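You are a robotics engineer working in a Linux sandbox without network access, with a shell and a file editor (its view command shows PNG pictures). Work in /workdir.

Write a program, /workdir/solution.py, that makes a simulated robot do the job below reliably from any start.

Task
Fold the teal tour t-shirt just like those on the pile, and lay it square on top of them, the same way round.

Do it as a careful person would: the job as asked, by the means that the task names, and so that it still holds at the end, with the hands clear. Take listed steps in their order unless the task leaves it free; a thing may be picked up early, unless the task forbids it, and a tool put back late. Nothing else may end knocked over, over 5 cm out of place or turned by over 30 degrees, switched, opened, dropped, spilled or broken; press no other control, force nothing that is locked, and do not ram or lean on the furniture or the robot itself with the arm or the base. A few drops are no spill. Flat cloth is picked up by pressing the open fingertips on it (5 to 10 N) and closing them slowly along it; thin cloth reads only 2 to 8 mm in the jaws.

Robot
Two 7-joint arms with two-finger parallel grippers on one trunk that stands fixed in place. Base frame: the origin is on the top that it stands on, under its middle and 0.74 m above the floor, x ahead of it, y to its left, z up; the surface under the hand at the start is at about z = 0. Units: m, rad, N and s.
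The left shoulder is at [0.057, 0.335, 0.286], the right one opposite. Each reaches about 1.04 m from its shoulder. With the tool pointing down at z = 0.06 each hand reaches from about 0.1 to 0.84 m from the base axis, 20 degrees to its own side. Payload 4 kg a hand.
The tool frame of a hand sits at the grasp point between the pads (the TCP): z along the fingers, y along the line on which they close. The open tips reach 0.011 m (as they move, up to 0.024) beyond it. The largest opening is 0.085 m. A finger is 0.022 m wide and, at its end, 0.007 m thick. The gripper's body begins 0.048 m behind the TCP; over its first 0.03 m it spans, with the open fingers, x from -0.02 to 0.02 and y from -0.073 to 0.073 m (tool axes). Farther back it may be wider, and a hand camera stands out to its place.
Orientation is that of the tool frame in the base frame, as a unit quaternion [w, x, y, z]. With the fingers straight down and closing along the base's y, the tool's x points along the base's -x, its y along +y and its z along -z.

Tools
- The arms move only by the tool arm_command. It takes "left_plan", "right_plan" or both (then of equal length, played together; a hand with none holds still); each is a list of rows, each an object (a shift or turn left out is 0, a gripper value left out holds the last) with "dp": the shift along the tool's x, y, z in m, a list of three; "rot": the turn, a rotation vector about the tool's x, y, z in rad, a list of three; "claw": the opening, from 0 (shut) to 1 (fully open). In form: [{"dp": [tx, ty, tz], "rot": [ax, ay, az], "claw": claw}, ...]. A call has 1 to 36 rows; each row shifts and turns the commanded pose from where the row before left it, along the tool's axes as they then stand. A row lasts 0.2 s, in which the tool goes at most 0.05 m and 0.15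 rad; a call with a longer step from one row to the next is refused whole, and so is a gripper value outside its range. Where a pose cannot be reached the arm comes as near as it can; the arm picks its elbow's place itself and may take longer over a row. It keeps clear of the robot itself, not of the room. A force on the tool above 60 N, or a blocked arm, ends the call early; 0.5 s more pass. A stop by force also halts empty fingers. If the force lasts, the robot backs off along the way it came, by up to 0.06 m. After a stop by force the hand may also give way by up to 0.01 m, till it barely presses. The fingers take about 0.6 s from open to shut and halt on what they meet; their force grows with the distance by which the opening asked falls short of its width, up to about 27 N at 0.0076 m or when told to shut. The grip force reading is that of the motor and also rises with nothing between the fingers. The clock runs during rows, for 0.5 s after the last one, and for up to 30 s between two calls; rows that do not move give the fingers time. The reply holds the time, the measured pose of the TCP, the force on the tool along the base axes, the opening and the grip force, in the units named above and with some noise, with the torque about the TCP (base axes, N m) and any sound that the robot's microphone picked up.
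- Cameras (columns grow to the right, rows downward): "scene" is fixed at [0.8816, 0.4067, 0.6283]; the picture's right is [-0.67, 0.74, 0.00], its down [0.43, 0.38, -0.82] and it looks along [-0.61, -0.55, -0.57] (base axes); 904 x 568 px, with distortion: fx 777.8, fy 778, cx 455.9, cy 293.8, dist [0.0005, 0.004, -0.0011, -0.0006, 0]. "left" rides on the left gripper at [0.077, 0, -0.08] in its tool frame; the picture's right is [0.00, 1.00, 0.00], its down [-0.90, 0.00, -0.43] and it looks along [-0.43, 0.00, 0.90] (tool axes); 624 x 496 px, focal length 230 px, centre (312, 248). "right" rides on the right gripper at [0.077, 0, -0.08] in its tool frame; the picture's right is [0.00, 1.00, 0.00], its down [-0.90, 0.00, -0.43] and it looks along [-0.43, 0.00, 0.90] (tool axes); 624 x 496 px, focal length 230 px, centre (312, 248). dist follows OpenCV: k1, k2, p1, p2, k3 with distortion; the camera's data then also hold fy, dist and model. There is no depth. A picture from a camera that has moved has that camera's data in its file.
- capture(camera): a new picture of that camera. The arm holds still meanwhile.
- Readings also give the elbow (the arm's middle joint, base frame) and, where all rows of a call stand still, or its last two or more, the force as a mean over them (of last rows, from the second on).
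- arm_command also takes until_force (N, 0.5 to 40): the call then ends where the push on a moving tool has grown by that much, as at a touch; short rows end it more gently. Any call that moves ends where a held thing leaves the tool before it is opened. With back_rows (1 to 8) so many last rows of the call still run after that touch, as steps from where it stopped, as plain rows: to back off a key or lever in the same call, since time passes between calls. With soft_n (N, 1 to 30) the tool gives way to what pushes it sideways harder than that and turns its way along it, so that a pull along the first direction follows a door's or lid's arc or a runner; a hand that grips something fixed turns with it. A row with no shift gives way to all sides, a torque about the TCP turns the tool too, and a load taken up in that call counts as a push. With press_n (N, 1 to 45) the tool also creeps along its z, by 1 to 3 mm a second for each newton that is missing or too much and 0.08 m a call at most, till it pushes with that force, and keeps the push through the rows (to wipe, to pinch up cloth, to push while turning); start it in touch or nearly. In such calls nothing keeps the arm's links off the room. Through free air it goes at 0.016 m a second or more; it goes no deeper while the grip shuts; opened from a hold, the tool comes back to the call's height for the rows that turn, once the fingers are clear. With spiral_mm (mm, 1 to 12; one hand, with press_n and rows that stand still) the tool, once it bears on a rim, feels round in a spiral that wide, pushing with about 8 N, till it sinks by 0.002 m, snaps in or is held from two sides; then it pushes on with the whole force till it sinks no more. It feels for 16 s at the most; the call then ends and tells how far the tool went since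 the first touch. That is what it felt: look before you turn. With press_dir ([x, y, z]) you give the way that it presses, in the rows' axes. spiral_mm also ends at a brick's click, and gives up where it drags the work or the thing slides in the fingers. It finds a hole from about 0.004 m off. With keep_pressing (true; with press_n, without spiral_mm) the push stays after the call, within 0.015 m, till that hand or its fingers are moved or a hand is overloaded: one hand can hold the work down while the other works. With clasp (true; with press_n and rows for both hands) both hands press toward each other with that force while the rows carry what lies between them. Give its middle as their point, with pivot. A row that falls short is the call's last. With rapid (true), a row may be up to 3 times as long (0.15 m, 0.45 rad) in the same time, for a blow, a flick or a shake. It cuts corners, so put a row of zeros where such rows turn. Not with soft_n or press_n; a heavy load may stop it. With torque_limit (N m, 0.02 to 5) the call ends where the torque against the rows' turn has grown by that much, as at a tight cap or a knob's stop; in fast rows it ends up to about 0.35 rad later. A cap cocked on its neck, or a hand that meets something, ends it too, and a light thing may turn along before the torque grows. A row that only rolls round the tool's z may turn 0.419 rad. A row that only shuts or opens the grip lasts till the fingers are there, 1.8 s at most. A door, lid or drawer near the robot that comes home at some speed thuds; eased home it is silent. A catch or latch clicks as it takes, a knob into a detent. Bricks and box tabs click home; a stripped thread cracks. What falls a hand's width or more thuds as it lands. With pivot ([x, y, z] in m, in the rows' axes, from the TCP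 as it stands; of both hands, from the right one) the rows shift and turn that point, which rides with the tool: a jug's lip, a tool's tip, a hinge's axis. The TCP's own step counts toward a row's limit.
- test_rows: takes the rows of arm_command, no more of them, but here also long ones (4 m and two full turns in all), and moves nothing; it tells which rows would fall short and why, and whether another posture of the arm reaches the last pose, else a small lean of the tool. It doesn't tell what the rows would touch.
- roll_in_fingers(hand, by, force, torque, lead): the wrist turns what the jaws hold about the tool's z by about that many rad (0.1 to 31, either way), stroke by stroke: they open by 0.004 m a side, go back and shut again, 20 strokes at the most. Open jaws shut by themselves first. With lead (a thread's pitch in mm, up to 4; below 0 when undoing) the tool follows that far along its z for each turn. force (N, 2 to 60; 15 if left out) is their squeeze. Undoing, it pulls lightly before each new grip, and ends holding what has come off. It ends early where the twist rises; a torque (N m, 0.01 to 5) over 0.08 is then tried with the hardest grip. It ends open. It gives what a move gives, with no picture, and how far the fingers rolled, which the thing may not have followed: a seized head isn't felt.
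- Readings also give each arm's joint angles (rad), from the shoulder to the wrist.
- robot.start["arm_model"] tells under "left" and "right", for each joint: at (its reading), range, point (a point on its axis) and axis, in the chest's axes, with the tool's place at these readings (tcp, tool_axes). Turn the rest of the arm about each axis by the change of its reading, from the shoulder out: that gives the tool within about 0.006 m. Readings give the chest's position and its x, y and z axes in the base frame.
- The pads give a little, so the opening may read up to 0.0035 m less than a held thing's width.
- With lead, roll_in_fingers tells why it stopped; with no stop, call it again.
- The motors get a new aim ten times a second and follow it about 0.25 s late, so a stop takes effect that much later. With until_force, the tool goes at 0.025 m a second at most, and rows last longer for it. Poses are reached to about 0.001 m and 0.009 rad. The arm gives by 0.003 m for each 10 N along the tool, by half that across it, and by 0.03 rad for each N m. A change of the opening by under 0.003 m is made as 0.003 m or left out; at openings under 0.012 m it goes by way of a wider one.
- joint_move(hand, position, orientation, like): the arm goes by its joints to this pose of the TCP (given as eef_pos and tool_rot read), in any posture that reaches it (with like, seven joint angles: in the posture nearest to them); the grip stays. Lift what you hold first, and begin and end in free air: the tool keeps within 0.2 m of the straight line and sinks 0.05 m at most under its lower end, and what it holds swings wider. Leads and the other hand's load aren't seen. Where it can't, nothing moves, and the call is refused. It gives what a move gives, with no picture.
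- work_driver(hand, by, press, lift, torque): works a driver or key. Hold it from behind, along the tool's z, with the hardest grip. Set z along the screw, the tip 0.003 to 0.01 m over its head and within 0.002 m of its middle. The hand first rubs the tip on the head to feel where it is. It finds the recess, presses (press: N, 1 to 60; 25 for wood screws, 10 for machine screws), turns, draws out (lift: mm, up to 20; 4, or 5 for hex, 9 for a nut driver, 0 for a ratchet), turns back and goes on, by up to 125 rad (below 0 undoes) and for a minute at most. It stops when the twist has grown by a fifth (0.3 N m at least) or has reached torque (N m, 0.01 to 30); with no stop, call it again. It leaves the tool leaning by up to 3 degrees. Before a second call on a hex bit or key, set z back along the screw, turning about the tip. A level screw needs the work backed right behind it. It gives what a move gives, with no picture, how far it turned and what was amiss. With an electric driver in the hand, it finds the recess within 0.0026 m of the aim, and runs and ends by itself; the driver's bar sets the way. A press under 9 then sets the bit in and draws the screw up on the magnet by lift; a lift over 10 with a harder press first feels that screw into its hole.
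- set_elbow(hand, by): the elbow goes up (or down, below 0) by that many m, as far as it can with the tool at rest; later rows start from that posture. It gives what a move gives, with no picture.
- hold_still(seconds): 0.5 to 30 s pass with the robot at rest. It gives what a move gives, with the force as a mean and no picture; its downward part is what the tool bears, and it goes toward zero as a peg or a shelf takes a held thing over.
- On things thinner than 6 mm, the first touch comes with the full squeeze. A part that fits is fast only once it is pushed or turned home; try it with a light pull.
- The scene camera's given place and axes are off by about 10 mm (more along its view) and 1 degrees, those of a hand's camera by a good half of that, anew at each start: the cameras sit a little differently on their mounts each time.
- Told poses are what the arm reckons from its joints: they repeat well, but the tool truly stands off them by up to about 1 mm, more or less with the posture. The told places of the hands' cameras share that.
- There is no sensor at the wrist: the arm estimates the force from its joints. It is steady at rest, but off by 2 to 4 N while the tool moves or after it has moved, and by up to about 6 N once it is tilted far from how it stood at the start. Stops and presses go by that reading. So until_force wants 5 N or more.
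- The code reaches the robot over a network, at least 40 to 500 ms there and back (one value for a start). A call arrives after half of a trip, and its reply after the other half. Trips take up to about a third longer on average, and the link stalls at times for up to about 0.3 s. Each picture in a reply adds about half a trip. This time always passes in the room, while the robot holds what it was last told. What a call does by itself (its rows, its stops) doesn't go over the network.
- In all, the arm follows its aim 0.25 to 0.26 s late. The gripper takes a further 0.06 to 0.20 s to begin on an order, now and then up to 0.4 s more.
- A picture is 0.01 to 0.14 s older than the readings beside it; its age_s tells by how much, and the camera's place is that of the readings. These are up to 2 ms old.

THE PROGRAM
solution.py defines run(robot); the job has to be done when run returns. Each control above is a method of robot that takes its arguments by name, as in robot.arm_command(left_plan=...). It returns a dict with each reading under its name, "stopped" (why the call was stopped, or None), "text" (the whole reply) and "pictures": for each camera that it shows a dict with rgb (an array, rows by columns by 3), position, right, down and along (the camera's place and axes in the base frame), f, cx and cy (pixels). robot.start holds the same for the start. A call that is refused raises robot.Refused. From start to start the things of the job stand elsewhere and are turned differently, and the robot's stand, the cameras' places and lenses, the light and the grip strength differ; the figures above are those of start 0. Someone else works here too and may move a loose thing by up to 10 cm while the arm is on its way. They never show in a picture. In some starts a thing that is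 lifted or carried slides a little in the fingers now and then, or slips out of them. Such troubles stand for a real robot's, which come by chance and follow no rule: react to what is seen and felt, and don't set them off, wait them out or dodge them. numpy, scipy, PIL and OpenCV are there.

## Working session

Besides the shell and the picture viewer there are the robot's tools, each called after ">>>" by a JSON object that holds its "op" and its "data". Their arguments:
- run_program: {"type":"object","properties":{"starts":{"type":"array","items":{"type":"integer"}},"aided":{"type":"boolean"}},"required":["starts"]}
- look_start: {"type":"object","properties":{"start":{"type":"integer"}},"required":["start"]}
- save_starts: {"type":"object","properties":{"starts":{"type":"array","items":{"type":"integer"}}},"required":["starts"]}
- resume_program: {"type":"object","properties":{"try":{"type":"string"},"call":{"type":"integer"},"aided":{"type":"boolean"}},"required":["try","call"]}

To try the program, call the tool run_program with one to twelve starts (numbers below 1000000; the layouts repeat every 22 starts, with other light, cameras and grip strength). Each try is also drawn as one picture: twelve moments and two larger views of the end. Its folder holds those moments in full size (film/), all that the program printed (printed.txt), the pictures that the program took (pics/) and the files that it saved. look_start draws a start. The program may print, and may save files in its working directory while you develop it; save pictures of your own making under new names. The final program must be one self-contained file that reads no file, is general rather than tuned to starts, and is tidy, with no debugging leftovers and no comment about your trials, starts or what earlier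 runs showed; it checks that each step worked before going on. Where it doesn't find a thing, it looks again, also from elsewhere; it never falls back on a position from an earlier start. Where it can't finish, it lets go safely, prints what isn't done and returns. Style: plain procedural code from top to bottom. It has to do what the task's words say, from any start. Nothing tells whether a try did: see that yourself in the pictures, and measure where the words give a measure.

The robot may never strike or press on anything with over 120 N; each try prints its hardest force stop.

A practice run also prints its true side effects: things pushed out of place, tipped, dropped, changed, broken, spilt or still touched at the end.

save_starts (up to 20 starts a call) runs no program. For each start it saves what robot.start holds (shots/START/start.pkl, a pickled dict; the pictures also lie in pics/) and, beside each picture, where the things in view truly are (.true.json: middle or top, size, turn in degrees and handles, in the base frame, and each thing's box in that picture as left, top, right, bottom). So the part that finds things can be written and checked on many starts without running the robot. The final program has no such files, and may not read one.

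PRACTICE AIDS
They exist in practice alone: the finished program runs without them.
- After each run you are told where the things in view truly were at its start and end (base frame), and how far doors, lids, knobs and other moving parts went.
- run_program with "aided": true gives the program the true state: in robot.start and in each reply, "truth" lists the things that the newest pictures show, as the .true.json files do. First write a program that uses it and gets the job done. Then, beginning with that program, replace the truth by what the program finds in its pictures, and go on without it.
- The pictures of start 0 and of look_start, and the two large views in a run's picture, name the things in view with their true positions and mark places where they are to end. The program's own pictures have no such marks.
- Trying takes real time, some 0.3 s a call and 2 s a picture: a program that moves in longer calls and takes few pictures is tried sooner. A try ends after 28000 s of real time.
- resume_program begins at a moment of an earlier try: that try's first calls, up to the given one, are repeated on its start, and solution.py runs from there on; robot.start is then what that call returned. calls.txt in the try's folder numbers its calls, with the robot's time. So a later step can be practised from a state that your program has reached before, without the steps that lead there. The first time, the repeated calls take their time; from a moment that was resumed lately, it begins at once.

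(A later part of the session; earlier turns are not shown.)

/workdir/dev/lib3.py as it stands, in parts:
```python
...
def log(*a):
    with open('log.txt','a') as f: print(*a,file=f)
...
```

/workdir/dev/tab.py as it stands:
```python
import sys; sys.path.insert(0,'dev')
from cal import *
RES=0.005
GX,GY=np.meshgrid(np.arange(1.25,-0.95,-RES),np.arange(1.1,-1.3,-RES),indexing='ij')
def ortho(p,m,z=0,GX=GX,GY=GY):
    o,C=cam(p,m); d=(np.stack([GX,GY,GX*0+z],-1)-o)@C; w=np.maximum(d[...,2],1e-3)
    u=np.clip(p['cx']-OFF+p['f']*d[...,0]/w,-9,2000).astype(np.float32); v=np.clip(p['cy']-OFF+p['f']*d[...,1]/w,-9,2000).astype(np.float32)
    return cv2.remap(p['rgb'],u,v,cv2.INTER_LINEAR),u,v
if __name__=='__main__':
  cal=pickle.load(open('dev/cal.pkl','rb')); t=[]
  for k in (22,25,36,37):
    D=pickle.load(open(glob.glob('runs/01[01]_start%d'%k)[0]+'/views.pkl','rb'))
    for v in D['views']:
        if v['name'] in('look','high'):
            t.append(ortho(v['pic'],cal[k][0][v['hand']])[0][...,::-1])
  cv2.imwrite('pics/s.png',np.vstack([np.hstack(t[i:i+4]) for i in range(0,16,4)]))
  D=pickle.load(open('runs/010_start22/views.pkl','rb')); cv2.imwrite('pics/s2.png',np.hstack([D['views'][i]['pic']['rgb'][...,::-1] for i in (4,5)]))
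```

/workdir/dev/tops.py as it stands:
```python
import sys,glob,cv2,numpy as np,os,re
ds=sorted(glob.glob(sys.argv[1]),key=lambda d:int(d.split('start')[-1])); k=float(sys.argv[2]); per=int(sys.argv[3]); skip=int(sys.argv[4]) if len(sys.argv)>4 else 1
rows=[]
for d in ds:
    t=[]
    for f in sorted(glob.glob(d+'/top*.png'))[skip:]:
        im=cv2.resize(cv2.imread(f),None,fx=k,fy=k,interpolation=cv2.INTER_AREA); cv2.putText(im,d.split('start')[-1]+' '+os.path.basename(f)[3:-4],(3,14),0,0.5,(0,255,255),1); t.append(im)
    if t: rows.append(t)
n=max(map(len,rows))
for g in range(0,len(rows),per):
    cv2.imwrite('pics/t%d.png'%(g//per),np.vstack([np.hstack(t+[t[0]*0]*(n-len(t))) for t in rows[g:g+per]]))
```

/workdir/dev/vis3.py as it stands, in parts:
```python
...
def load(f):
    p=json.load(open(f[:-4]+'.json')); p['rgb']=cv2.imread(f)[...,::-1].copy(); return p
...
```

```bash
cd /workdir; python3 - <<'E'
import pickle,numpy as np,cv2
W=pickle.load(open('dev/world.pkl','rb'))
print(type(W), W[0] if not isinstance(W,dict) else list(W.items())[0])
E
cat dev/fit2.py; cat dev/tab2.py
```

```text
<class 'dict'> (0, {'N': array([[ 0.70710678,  0.70710678],
       [-0.70710678,  0.70710678],
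       [-0.70710678, -0.70710678],
       [ 0.70710678, -0.70710678]]), 'd': array([0.5925, 0.3975, 0.4475, 0.9075]), 'pile': {'name': 'folded tour t-shirt', 'centre': [0.694, -0.292, 0.049], 'size': [0.286, 0.372, 0.02], 'yaw': 118.0, 'tilt': 0, 'foot_top_z': [0.039, 0.059]}, 'heap': {'name': 'teal tour t-shirt', 'centre': [0.553, -0.042, 0.041], 'corners': [[0.632, 0.075, 0.002], [0.464, 0.038, 0.011], [0.441, -0.136, 0.012], [0.64, -0.116, 0.029]], 'top_z': 0.141, 'own_corners': [[0.442, -0.131, 0.002], [0.538, -0.032, 0.001], [0.57, -0.156, 0.003], [0.449, -0.057, 0.001]], 'lies_open': 0.13, 'neck': [0.637, 0.07, 0.009]}})
import numpy as np,pickle,cv2,sys
W=pickle.load(open('dev/world.pkl','rb'))
B=np.array([[0.06,0.33],[0.06,-0.33]])
def free(w,P):
    t=(w['d']-P@w['N'].T).min(-1)
    a=np.radians(w['pile']['yaw']); q=abs((P-w['pile']['centre'][:2]+np.array([0.005,0.003]))@np.array([[np.cos(a),-np.sin(a)],[np.sin(a),np.cos(a)]]))-[0.148,0.19]
    p=np.linalg.norm(np.maximum(q,0),axis=-1)+np.minimum(q.max(-1),0)
    return t,p
def reach(i,P,far=0.72):
    d=P-B[i]; r=np.linalg.norm(d,axis=-1); m=np.minimum(r-0.2,far-r)
    for o,c in ((np.zeros(2),0.12),(B[1-i],0.15)):
        s=np.clip(((o-B[i])*d).sum(-1)/r**2,0,1); m=np.minimum(m,np.linalg.norm(B[i]+s[...,None]*d-o,axis=-1)-c)
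    return m
def seg(o,P,Q):
    d=P-o; s=np.clip(((Q-o)*d).sum(-1)/(d*d).sum(-1),0,1); return np.linalg.norm(o+s[...,None]*d-Q,axis=-1)
def cross(a,b): return a[...,0]*b[...,1]-a[...,1]*b[...,0]
def pairm(P,Q,far=0.72):
    x=(cross(P-B[0],Q-B[0])*cross(P-B[0],B[1]-B[0])<0)&(cross(Q-B[1],P-B[1])*cross(Q-B[1],B[0]-B[1])<0)
    return np.minimum(np.minimum(reach(0,P,far),reach(1,Q,far)),np.minimum(seg(B[0],P,Q),seg(B[1],Q,P))-0.17)-x
def two(P,Q,far=0.72): return np.maximum(pairm(P,Q,far),pairm(Q,P,far))
X,Y,A=[v.ravel() for v in np.meshgrid(np.arange(0,0.75,0.015),np.arange(-0.6,0.6,0.015),np.radians(np.arange(0,360,5)))]
def put(q,k=slice(None)):
    q=np.array(q,float)-[0,0.35]; c,s=np.cos(A[k])[:,None],np.sin(A[k])[:,None]
    return np.stack([X[k,None]+c*q[:,0]-s*q[:,1],Y[k,None]+s*q[:,0]+c*q[:,1]],-1)
tiles=[]; res={}
for name in('side','strip'):
  for s in (1,-1):
    hi=0.233 if name=='side' else 0.143
    out=np.array([[-0.143,0.034],[-0.077,0],[0.077,0],[min(hi,0.206),0.066 if hi>0.2 else 0.034]]+[[hi,v] for v in np.linspace(0.16,0.665,7)]+[[u,0.665] for u in np.linspace(hi,-0.143,5)[1:]]+[[-0.143,v] for v in np.linspace(0.58,0.1,7)])*[s,1]
    P=put([[s*0.143,0.045],[s*0.143,0.652]]); m=two(P[:,0],P[:,1]); P=put([[s*hi,0.045],[s*hi,0.652]]); m=np.minimum(m,two(P[:,0],P[:,1],0.85))
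    P=put([[-s*0.143,0.045],[-s*0.143,0.652]]); m=np.minimum(m,two(P[:,0],P[:,1],0.85))
    if name=='strip': P=put([[0.125,0.372],[-0.125,0.372]]); m=np.minimum(m,pairm(P[:,1],P[:,0]))
    k=np.where(m>0)[0]; O=put(out,k)
    I=np.concatenate([O,put([[s*u,v] for u in(-0.07,0,0.07,0.14) for v in np.arange(0.07,0.62,0.07)],k)],1); ob=np.min([np.linalg.norm(I-o,axis=-1).min(1) for o in (B[0],B[1],np.zeros(2))],0)-0.055
    for i,w in W.items():
        t,p=free(w,O); sc=np.minimum(np.minimum(t,p).min(1),ob); j=k[sc.argmax()]; res[name,s,i]=(sc.max(),put(out,[j])[0])
for i,w in W.items():
    im=np.zeros((260,260,3),np.uint8); px=lambda P:np.int32(np.stack([(0.8-P[...,1])/0.0066,(1.2-P[...,0])/0.0066],-1))
    gx,gy=np.meshgrid(1.2-np.arange(260)*0.0066,0.8-np.arange(260)*0.0066,indexing='ij'); t,p=free(w,np.stack([gx,gy],-1)); im[t>0]=(90,150,190); im[p<0]=(90,80,30)
    for o in (B[0],B[1],np.zeros(2)): cv2.circle(im,tuple(map(int,px(o))),7,(255,255,255),-1)
    for name,col in(('side',(0,0,255)),('strip',(255,0,0))):
        b=max((res[name,s,i] for s in(1,-1)),key=lambda r:r[0]); cv2.polylines(im,[px(b[1])],True,col,1)
    print(i,*['%s%+d %.3f'%(n,s,res[n,s,i][0]) for n in('side','strip') for s in(1,-1)]); cv2.putText(im,'%d'%i,(3,16),0,0.6,(0,255,255),1); tiles.append(im)
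tiles+=[im*0]*2; cv2.imwrite('pics/s.png',np.vstack([np.hstack(tiles[i:i+6]) for i in range(0,24,6)]))
import sys; sys.path.insert(0,'dev')
from tab import *
def teal(im):
    f=cv2.GaussianBlur(im,(0,0),0.8).astype(float); return (f[...,1]+f[...,2])/2>f[...,0]*1.15+4
def find_table(ims):
    near=(abs(GX-0.22)<0.1)&(abs(GY+0.1)<0.3); W=0
    for im in ims:
        f=cv2.GaussianBlur(im,(0,0),0.8).astype(float)+1; l=np.log(f); c=np.stack([l[...,0]-l[...,1],l[...,1]-l[...,2],l[...,1]],-1)
        ref=np.median(c[near&(f[...,0]>1.2*f[...,2])&(f[...,0]>70)],0); d=c-ref
        W=W+((abs(d[...,0])<0.12)&(abs(d[...,1])<0.2)&(d[...,2]>-0.45)|teal(im))
    W=cv2.GaussianBlur(W.astype(np.float32),(0,0),1); gx,gy=np.gradient(W); k=np.hypot(gx,gy)>0.05
    P=np.c_[GX[k],GY[k]]; G=np.c_[gx[k],gy[k]]; best=(0,)
    for a in np.radians(np.arange(0,90,0.5)):
        N=np.array([[np.cos(a+i*np.pi/2),np.sin(a+i*np.pi/2)] for i in range(4)])
        v=[np.histogram(P@n,260,(0.1,1.4),weights=G@n)[0] for n in N]; s=sum(q.max() for q in v)
        if s>best[0]: best=(s,N,np.array([0.1025+0.005*q.argmax() for q in v]))
    return best[1:],W
OUT=np.array([[-0.186,0.078],[-0.152,0.143],[0.186,0.143],[0.186,-0.143],[-0.152,-0.143],[-0.186,-0.078],[-0.166,0]])
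def find_pile(ims):
    m=sum(teal(im).astype(np.float32) for im in ims)/len(ims)
    y=sum(((im[...,0]>1.9*im[...,2].astype(float))&(im[...,0]>110)).astype(np.float32) for im in ims)
    return m
if __name__=='__main__':
  cal=pickle.load(open('dev/cal.pkl','rb')); t=[]; W={}
  for k in range(22,44):
    D=pickle.load(open(glob.glob('runs/01[01]_start%d'%k)[0]+'/views.pkl','rb'))
    ims=[ortho(v['pic'],cal[k][1][v['hand']])[0] for v in D['views'] if v['name'] in('look','high')]
    (N,d),w=find_table(ims); p=[x for x in D['truth'] if 'folded' in x['name'] and x['centre'][2]>0.04][0]
    print(k-22,np.degrees(np.arctan2(N[0,1],N[0,0])).round(1),d.round(3),(d[:2]+d[2:]).round(3)); W[k-22]=dict(N=N,d=d,pile=p,heap=[x for x in D['truth'] if 'teal' in x['name']][0])
  print(p)
  pickle.dump(W,open('dev/world.pkl','wb'))
```

```bash
cd /workdir; cat > dev/lay.py <<'E'
import pickle,numpy as np,cv2
W=pickle.load(open('dev/world.pkl','rb')); tiles=[]; r=0.0056
px=lambda P:np.int32(np.stack([(0.75-np.array(P)[...,1])/r,(1.1-np.array(P)[...,0])/r],-1))
for i,w in W.items():
    gx,gy=np.meshgrid(1.1-np.arange(260)*r,0.75-np.arange(310)*r,indexing='ij'); P=np.stack([gx,gy],-1)
    im=np.zeros((260,310,3),np.uint8); im[(w['d']-P@w['N'].T).min(-1)>0]=(90,150,190)
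    a=np.radians(w['pile']['yaw']-90); d=np.array([np.cos(a),np.sin(a)]); l=np.array([-d[1],d[0]]); c=np.array(w['pile']['centre'][:2])
    cv2.fillPoly(im,[px([c+s*0.14*l+t*0.18*d for s,t in((1,1),(1,-1),(-1,-1),(-1,1))])],(90,80,30)); cv2.circle(im,tuple(map(int,px(c-0.18*d))),6,(90,150,190),-1)
    cv2.circle(im,tuple(map(int,px(w['heap']['centre'][:2]))),int(0.13/r),(130,120,40),1)
    for o in ((0.06,0.33),(0.06,-0.33),(0,0)): cv2.circle(im,tuple(map(int,px(o))),9,(255,255,255),-1)
    for x in np.arange(0.2,1.01,0.2):
        for y in np.arange(-0.8,0.7,0.2): cv2.circle(im,tuple(map(int,px([x,y]))),1,(0,0,255) if abs(y)<0.01 else (60,60,60),-1)
    cv2.putText(im,'%d'%i,(3,16),0,0.6,(0,255,255),1); tiles.append(im); print(i,np.round(w['N'][0],2),w['d'].round(2),c,round(np.degrees(a)),w['heap']['centre'][:2])
tiles+=[im*0]*3; cv2.imwrite('pics/s.png',np.vstack([np.hstack(tiles[i:i+5]) for i in range(0,25,5)]))
E
python3 dev/lay.py
```

```text
0 [0.71 0.71] [0.59 0.4  0.45 0.91] [ 0.694 -0.292] 28 [0.553, -0.042]
1 [0.71 0.71] [0.59 0.4  0.45 0.91] [ 0.681 -0.306] 36 [0.488, 0.022]
2 [0.71 0.71] [0.45 0.56 0.6  0.76] [ 0.523 -0.244] 33 [0.279, -0.005]
3 [1. 0.] [0.64 0.86 0.39 0.45] [ 0.357 -0.24 ] 5 [0.47, 0.103]
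4 [0.71 0.71] [0.64 0.35 0.39 0.95] [ 0.787 -0.262] 54 [0.571, 0.041]
5 [0.71 0.71] [0.34 0.35 0.7  0.95] [ 0.613 -0.423] 53 [0.402, -0.264]
6 [1. 0.] [0.69 0.8  0.34 0.5 ] [ 0.453 -0.36 ] 1 [0.442, -0.002]
7 [0.71 0.71] [0.54 0.35 0.49 0.95] [ 0.687 -0.375] 28 [0.511, -0.109]
8 [0.71 0.71] [0.45 0.56 0.59 0.75] [ 0.576 -0.244] 54 [0.291, 0.044]
9 [1. 0.] [0.64 0.86 0.39 0.45] [ 0.371 -0.255] -5 [0.387, 0.092]
10 [0.71 0.71] [0.59 0.49 0.45 0.81] [ 0.616 -0.246] 41 [0.474, 0.032]
11 [0.71 0.71] [0.69 0.7  0.34 0.6 ] [0.622 0.027] 32 [0.366, 0.321]
12 [1. 0.] [0.69 0.8  0.35 0.5 ] [ 0.437 -0.31 ] -6 [0.425, 0.015]
13 [0.71 0.71] [0.49 0.51 0.54 0.81] [ 0.66  -0.256] 46 [0.347, 0.022]
14 [0.71 0.71] [0.39 0.6  0.64 0.7 ] [ 0.482 -0.259] 43 [0.288, -0.004]
15 [0.71 0.71] [0.34 0.25 0.69 1.05] [ 0.638 -0.58 ] 53 [0.519, -0.311]
16 [0.71 0.71] [0.54 0.46 0.49 0.86] [ 0.627 -0.29 ] 49 [0.495, 0.059]
17 [0.71 0.71] [0.45 0.35 0.59 0.95] [ 0.679 -0.409] 41 [0.5, -0.163]
18 [0.71 0.71] [0.59 0.4  0.45 0.91] [ 0.722 -0.285] 59 [0.504, -0.046]
19 [1. 0.] [0.69 0.8  0.34 0.5 ] [ 0.481 -0.296] 7 [0.474, 0.072]
20 [0.71 0.71] [0.45 0.25 0.59 1.05] [ 0.781 -0.448] 39 [0.522, -0.247]
21 [1. 0.] [0.79 0.4  0.24 0.9 ] [ 0.536 -0.707] 4 [0.622, -0.396]
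```

View /workdir/pics/s.png

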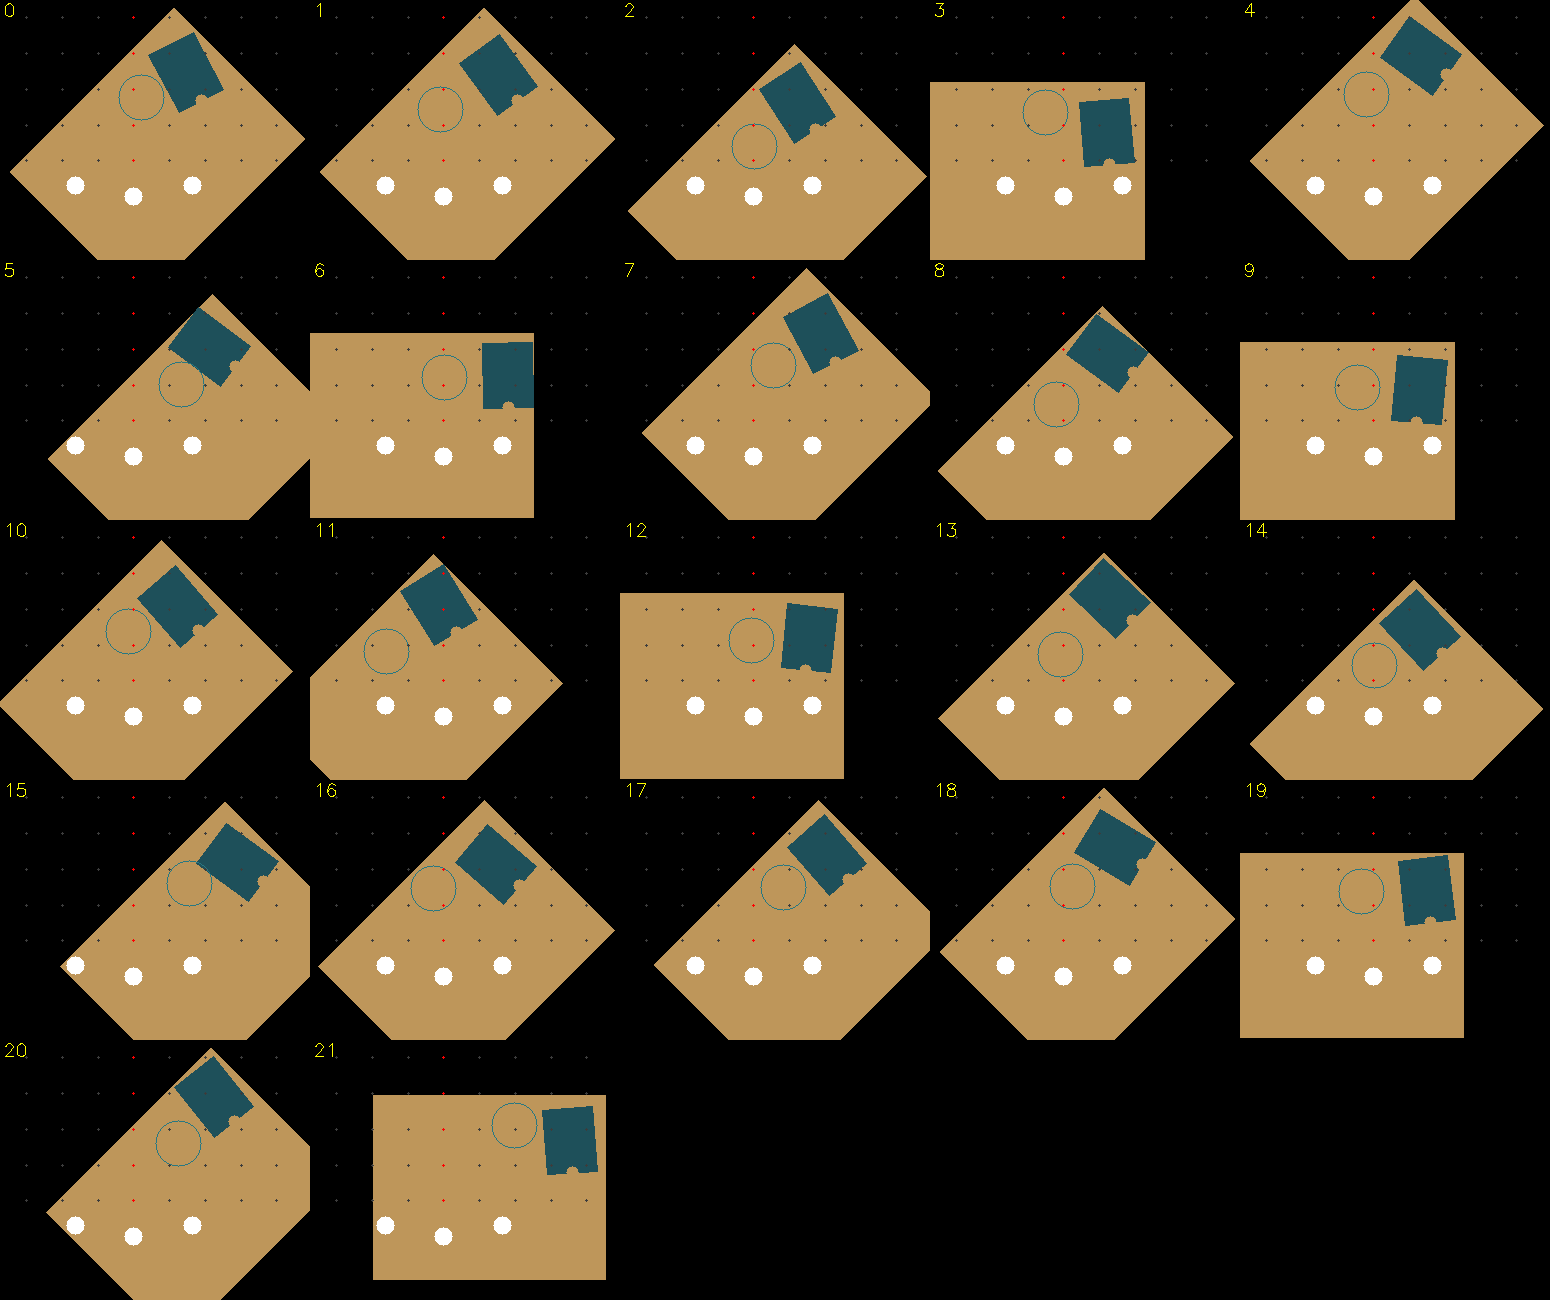

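```bash
cd /workdir; ls runs | sed 's/_start.*//' | uniq -c; for d in runs/00[5-9]_*; do echo $d $(ls $d | grep -E "^top" | tr '\n' ' '); done | cut -c1-200
```

```text
      1 002
      1 004
     12 005
     12 007
      1 008
      1 009
     11 010
     11 011
      4 012
     12 013
runs/005_start0
runs/005_start11
runs/005_start14
runs/005_start15
runs/005_start19
runs/005_start2
runs/005_start20
runs/005_start21
runs/005_start3
runs/005_start4
runs/005_start5
runs/005_start6
runs/007_start109 top01_heap.png top02_first.png top03_far.png top04_diag.png top05_side.png
runs/007_start131 top01_heap.png top02_first.png top03_far.png top04_diag.png top05_side.png
runs/007_start153 top01_heap.png top02_first.png top03_far.png top04_diag.png top05_side.png
runs/007_start175 top01_heap.png top02_first.png top03_far.png top04_diag.png top05_side.png
runs/007_start197 top01_heap.png top02_first.png top03_h.png top04_hem.png top05_hem.png
runs/007_start21 top01_heap.png top02_first.png top03_hem.png top04_hem.png
runs/007_start219 top01_heap.png top02_first.png top03_h.png top04_hem.png top05_hem.png
runs/007_start241 top01_heap.png top02_first.png top03_two.png top04_hem.png
runs/007_start263 top01_heap.png top02_first.png top03_sleeves.png top04_hem.png
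runs/007_start43 top01_heap.png top02_first.png top03_hem.png top04_hem.png
runs/007_start65 top01_heap.png top02_first.png top03_far.png top04_diag.png top05_side.png
runs/007_start87 top01_heap.png top02_first.png top03_far.png top04_diag.png top05_side.png
runs/008_start21
runs/009_start43
```

```bash
cd /workdir; python3 dev/tops.py 'runs/007_*' 0.75 6 1; python3 -c "
import cv2;print(cv2.imread('pics/t0.png').shape)"; cat dev/e3.py | head -80
```

```text
(1620, 1320, 3)
KEYS=[0.6924,0.0092,0.9463,0.9639,1.2625,0.9462,1.1002,0.9063,1.0212,1.2683,1.1127,0.8299]
ALONGX=((0.70,-0.1),(0.18,-0.1)); ALONGY=((0.48,-0.42),(0.42,0.24))
PARK={'left':([0.4,0.55,0.45],)}
def first(i,line):
    if i==5: pinch({'right':(np.array(S['T']['centre'][:2]),0)},0.07,z0=0.085,mode=1,park=PARK)
    else: pinch({'right':tip_spot(corner(i),1,0.015)},0.05,park=PARK)
    lay1('right',*line,L=0.45 if i==5 else 0.62); look('first')
def single(spot,line,name):
    pinch({'right':spot},park=PARK); lay1('right',*line); look(name)
def both(i,j,w0,name,**kw):
    pair(lambda:tip_spot(corner(i)),lambda:tip_spot(corner(j))); lay2(w0,**kw); look(name)
def diagonal():
    a,b=extreme([0,1]),extreme([0,-1])
    pair(lambda:tip_spot(a),lambda:tip_spot(b)); lay2(np.linalg.norm(a-b)-0.05,L=0.42,H=0.6,x0=0.7,x1=0.28); look('diag')
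def side():
    u=max((2,3),key=lambda i:corner(i)[0]); both({2:1,3:0}[u],u,0.46,'side',L=0.55,H=0.7)
def run(robot):
    begin(robot); v=int(np.argmin(abs(np.array(KEYS)-robot.start['pictures']['scene']['position'][0]))); S['mode']=v%2; log('variant',v)
    turn_in(); look('heap')
    try:
        if v<2: first(4,ALONGX); both(0,1,0.36,'hem'); both(0,1,0.38,'hem')
        elif v<8:
            first([5,2,4][v//2-1],ALONGY); single(tip_spot(extreme([0,-1])),ALONGY,'far'); diagonal(); side()
        elif v<10: first(4,ALONGX); single(tip_spot(corner(v-8)),ALONGY,'h'); both(0,1,0.36,'hem'); both(0,1,0.38,'hem')
        elif v==10:
            first(4,ALONGX); a,b=extreme([1,1]),extreme([1,-1]); pair(lambda:tip_spot(a),lambda:tip_spot(b)); lay2(0.25); look('two'); both(0,1,0.36,'hem')
        else: first(4,ALONGX); both(2,3,0.5,'sleeves',L=0.5); both(0,1,0.38,'hem')
    except Exception as e:
        import traceback; log(traceback.format_exc()); print(repr(e))
    print('variant',v)
```

View /workdir/pics/t0.png

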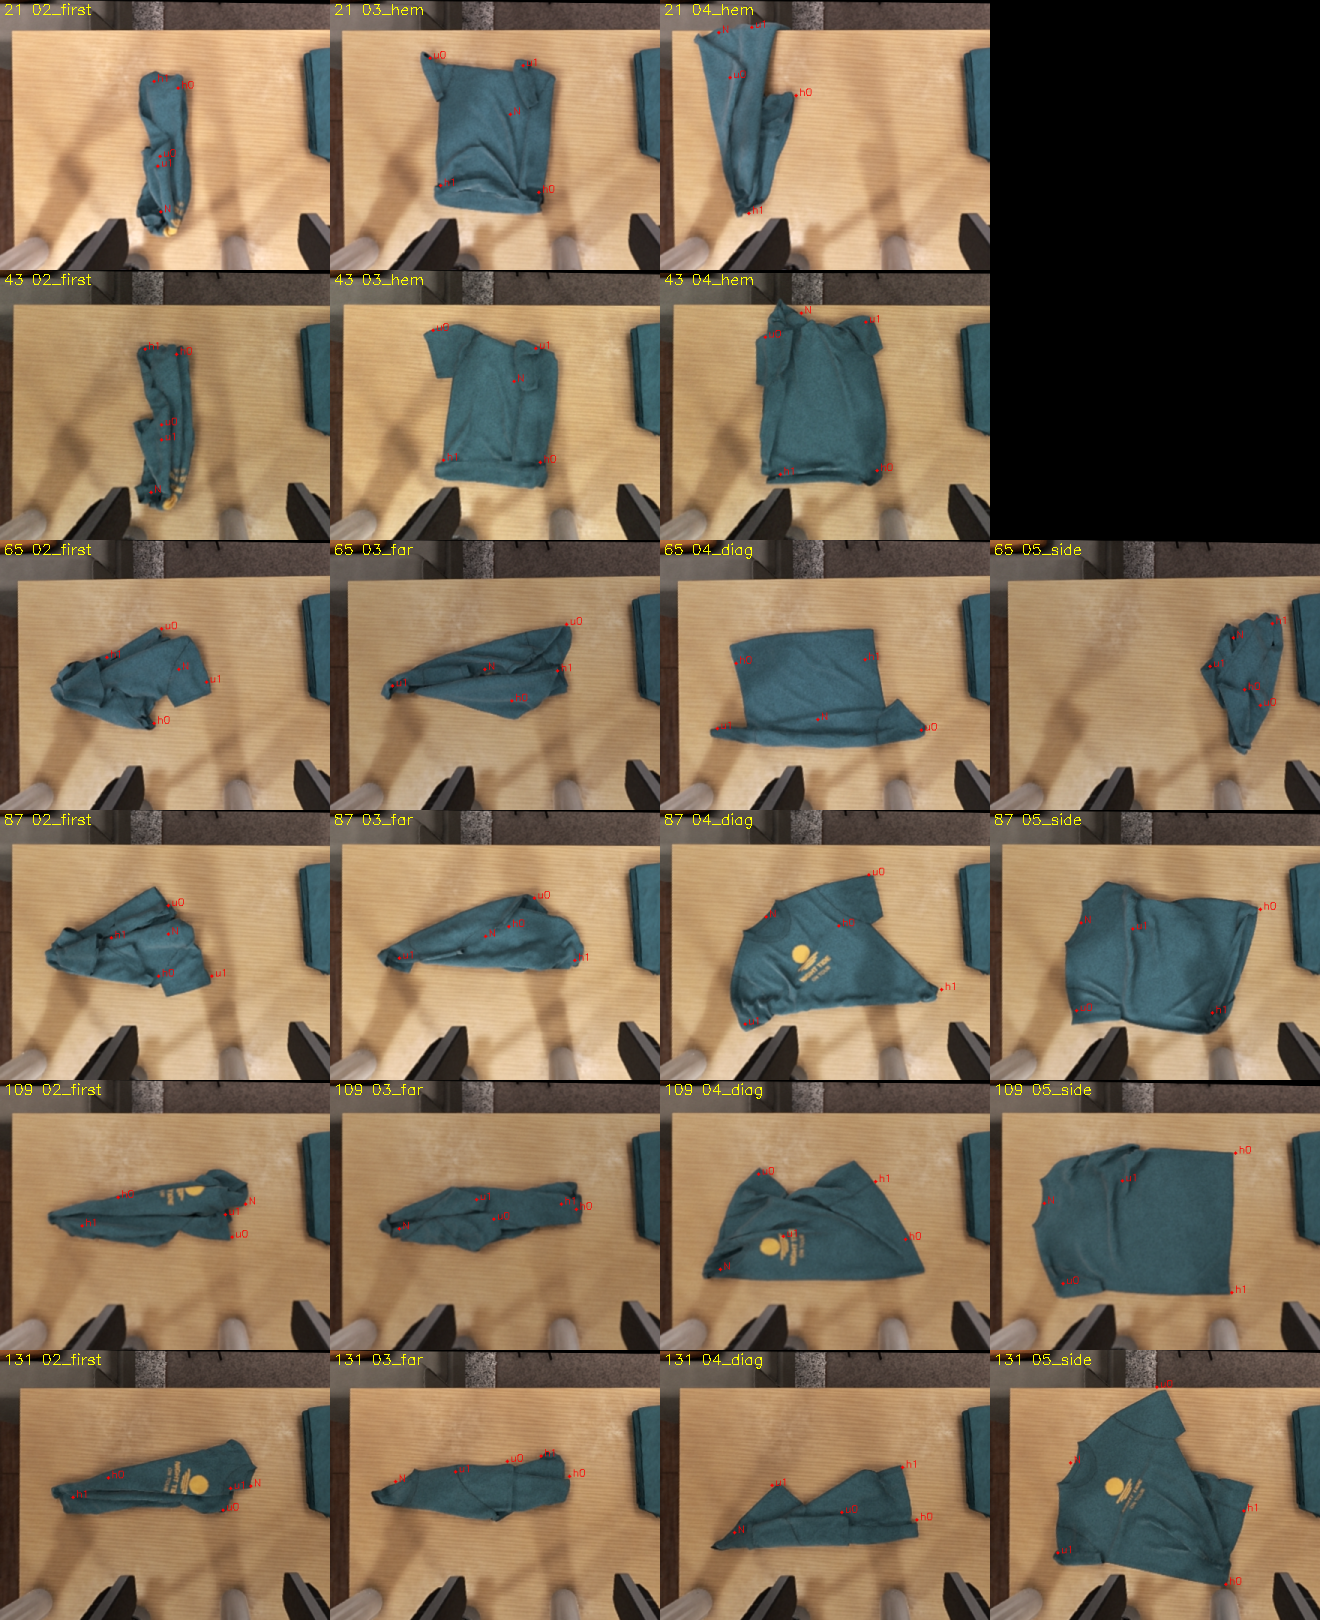

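View /workdir/pics/t1.png

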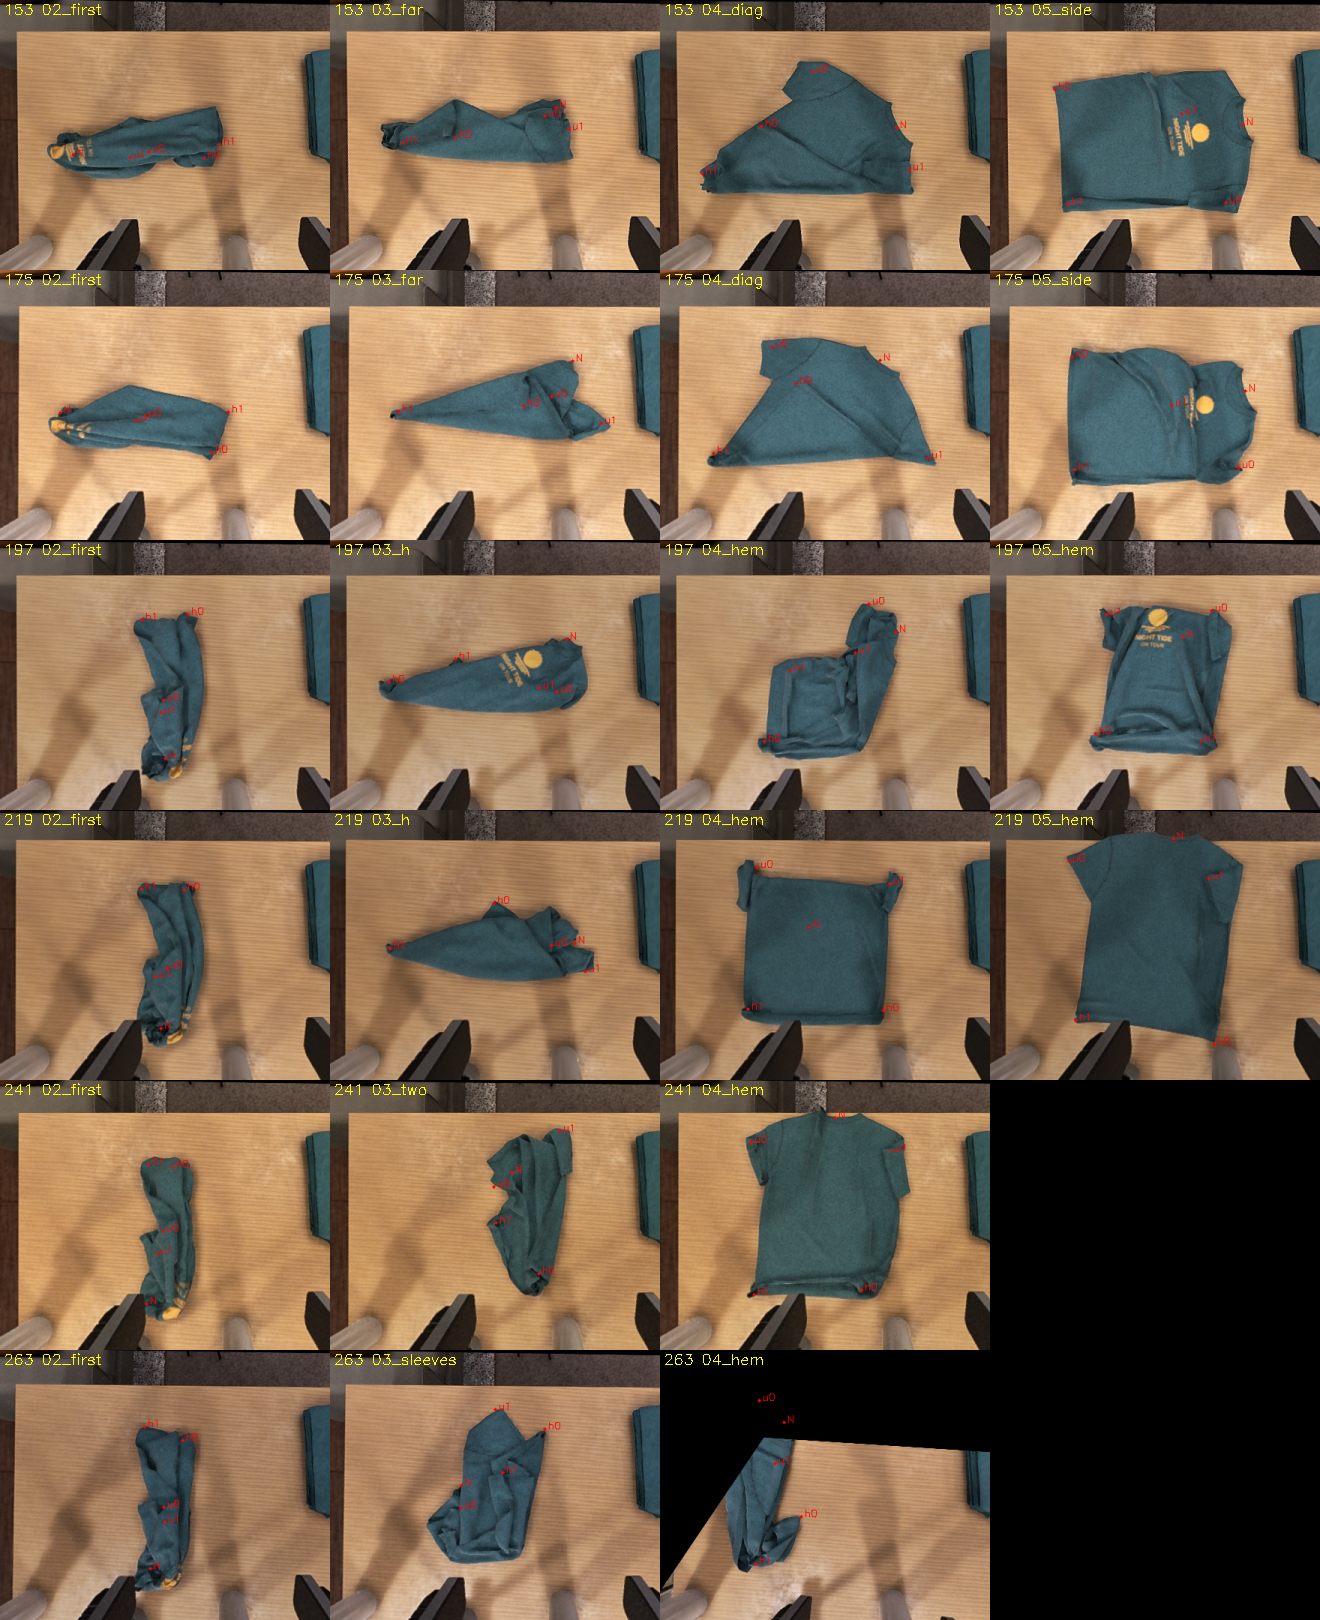

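```bash
cd /workdir; python3 - <<'E'
import pickle,glob
for d in sorted(glob.glob('runs/013_*')):
    print(d,[l.split()[0]+':'+l.split('g0.')[1][:4]+','+l.split('g0.')[2][:4] for l in open(d+'/log.txt') if l.startswith(('pinch','dip','stretch'))][:6])
E
```

```text
runs/013_start109 ['pinch/10:0853,0059', 'dip/11:0853,0056', 'pinch/10:0084,0056', 'dip/11:0040,0605', 'pinch/10:0040,0071', 'stretch/5:0040,0037']
runs/013_start131 ['pinch/10:0851,0068', 'dip/11:0851,0061', 'pinch/10:0030,0061', 'dip/11:0030,0597', 'pinch/10:0030,0042', 'stretch/6:0030,0042']
runs/013_start153 ['pinch/10:0853,0073', 'dip/11:0853,0068', 'pinch/10:0065,0068', 'dip/11:0036,0608', 'pinch/10:0036,0068', 'stretch/6:0036,0023']
runs/013_start175 ['pinch/10:0851,0059', 'dip/11:0851,0052', 'pinch/10:0041,0052', 'dip/11:0041,0599', 'pinch/10:0041,0070', 'stretch/5:0041,0067']
runs/013_start197 ['pinch/10:0851,0076', 'dip/11:0851,0068', 'pinch/10:0076,0068', 'dip/11:0034,0604', 'pinch/10:0034,0061', 'stretch/6:0034,0061']
runs/013_start21 ['pinch/10:0851,0080', 'dip/11:0851,0072', 'pinch/10:0087,0072', 'dip/23:0000,0600', 'pinch/10:0000,0076', 'stretch/5:0000,0072']
runs/013_start219 ['pinch/10:0853,0083', 'dip/11:0853,0068', 'pinch/10:0040,0068', 'dip/11:0040,0605', 'pinch/10:0040,0072', 'stretch/6:0040,0043']
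runs/013_start241 ['pinch/10:0852,0069', 'dip/11:0852,0057', 'pinch/10:0036,0057', 'dip/11:0036,0603', 'pinch/10:0036,0069', 'stretch/6:0036,0039']
runs/013_start263 ['pinch/10:0851,0070', 'dip/11:0851,0067', 'pinch/10:0067,0067', 'dip/11:0035,0595', 'pinch/10:0035,0029', 'stretch/5:0035,0029']
runs/013_start43 ['pinch/10:0852,0065', 'dip/11:0852,0056', 'pinch/10:0044,0056', 'dip/11:0044,0604', 'pinch/10:0044,0053', 'stretch/6:0044,0044']
runs/013_start65 ['pinch/10:0853,0073', 'dip/11:0853,0065', 'pinch/10:0076,0065', 'dip/11:0043,0605', 'pinch/10:0043,0081', 'stretch/6:0043,0059']
runs/013_start87 ['pinch/10:0853,0076', 'dip/11:0853,0065', 'pinch/10:0047,0065', 'dip/11:0047,0605', 'pinch/10:0047,0076', 'stretch/6:0047,0022']
```

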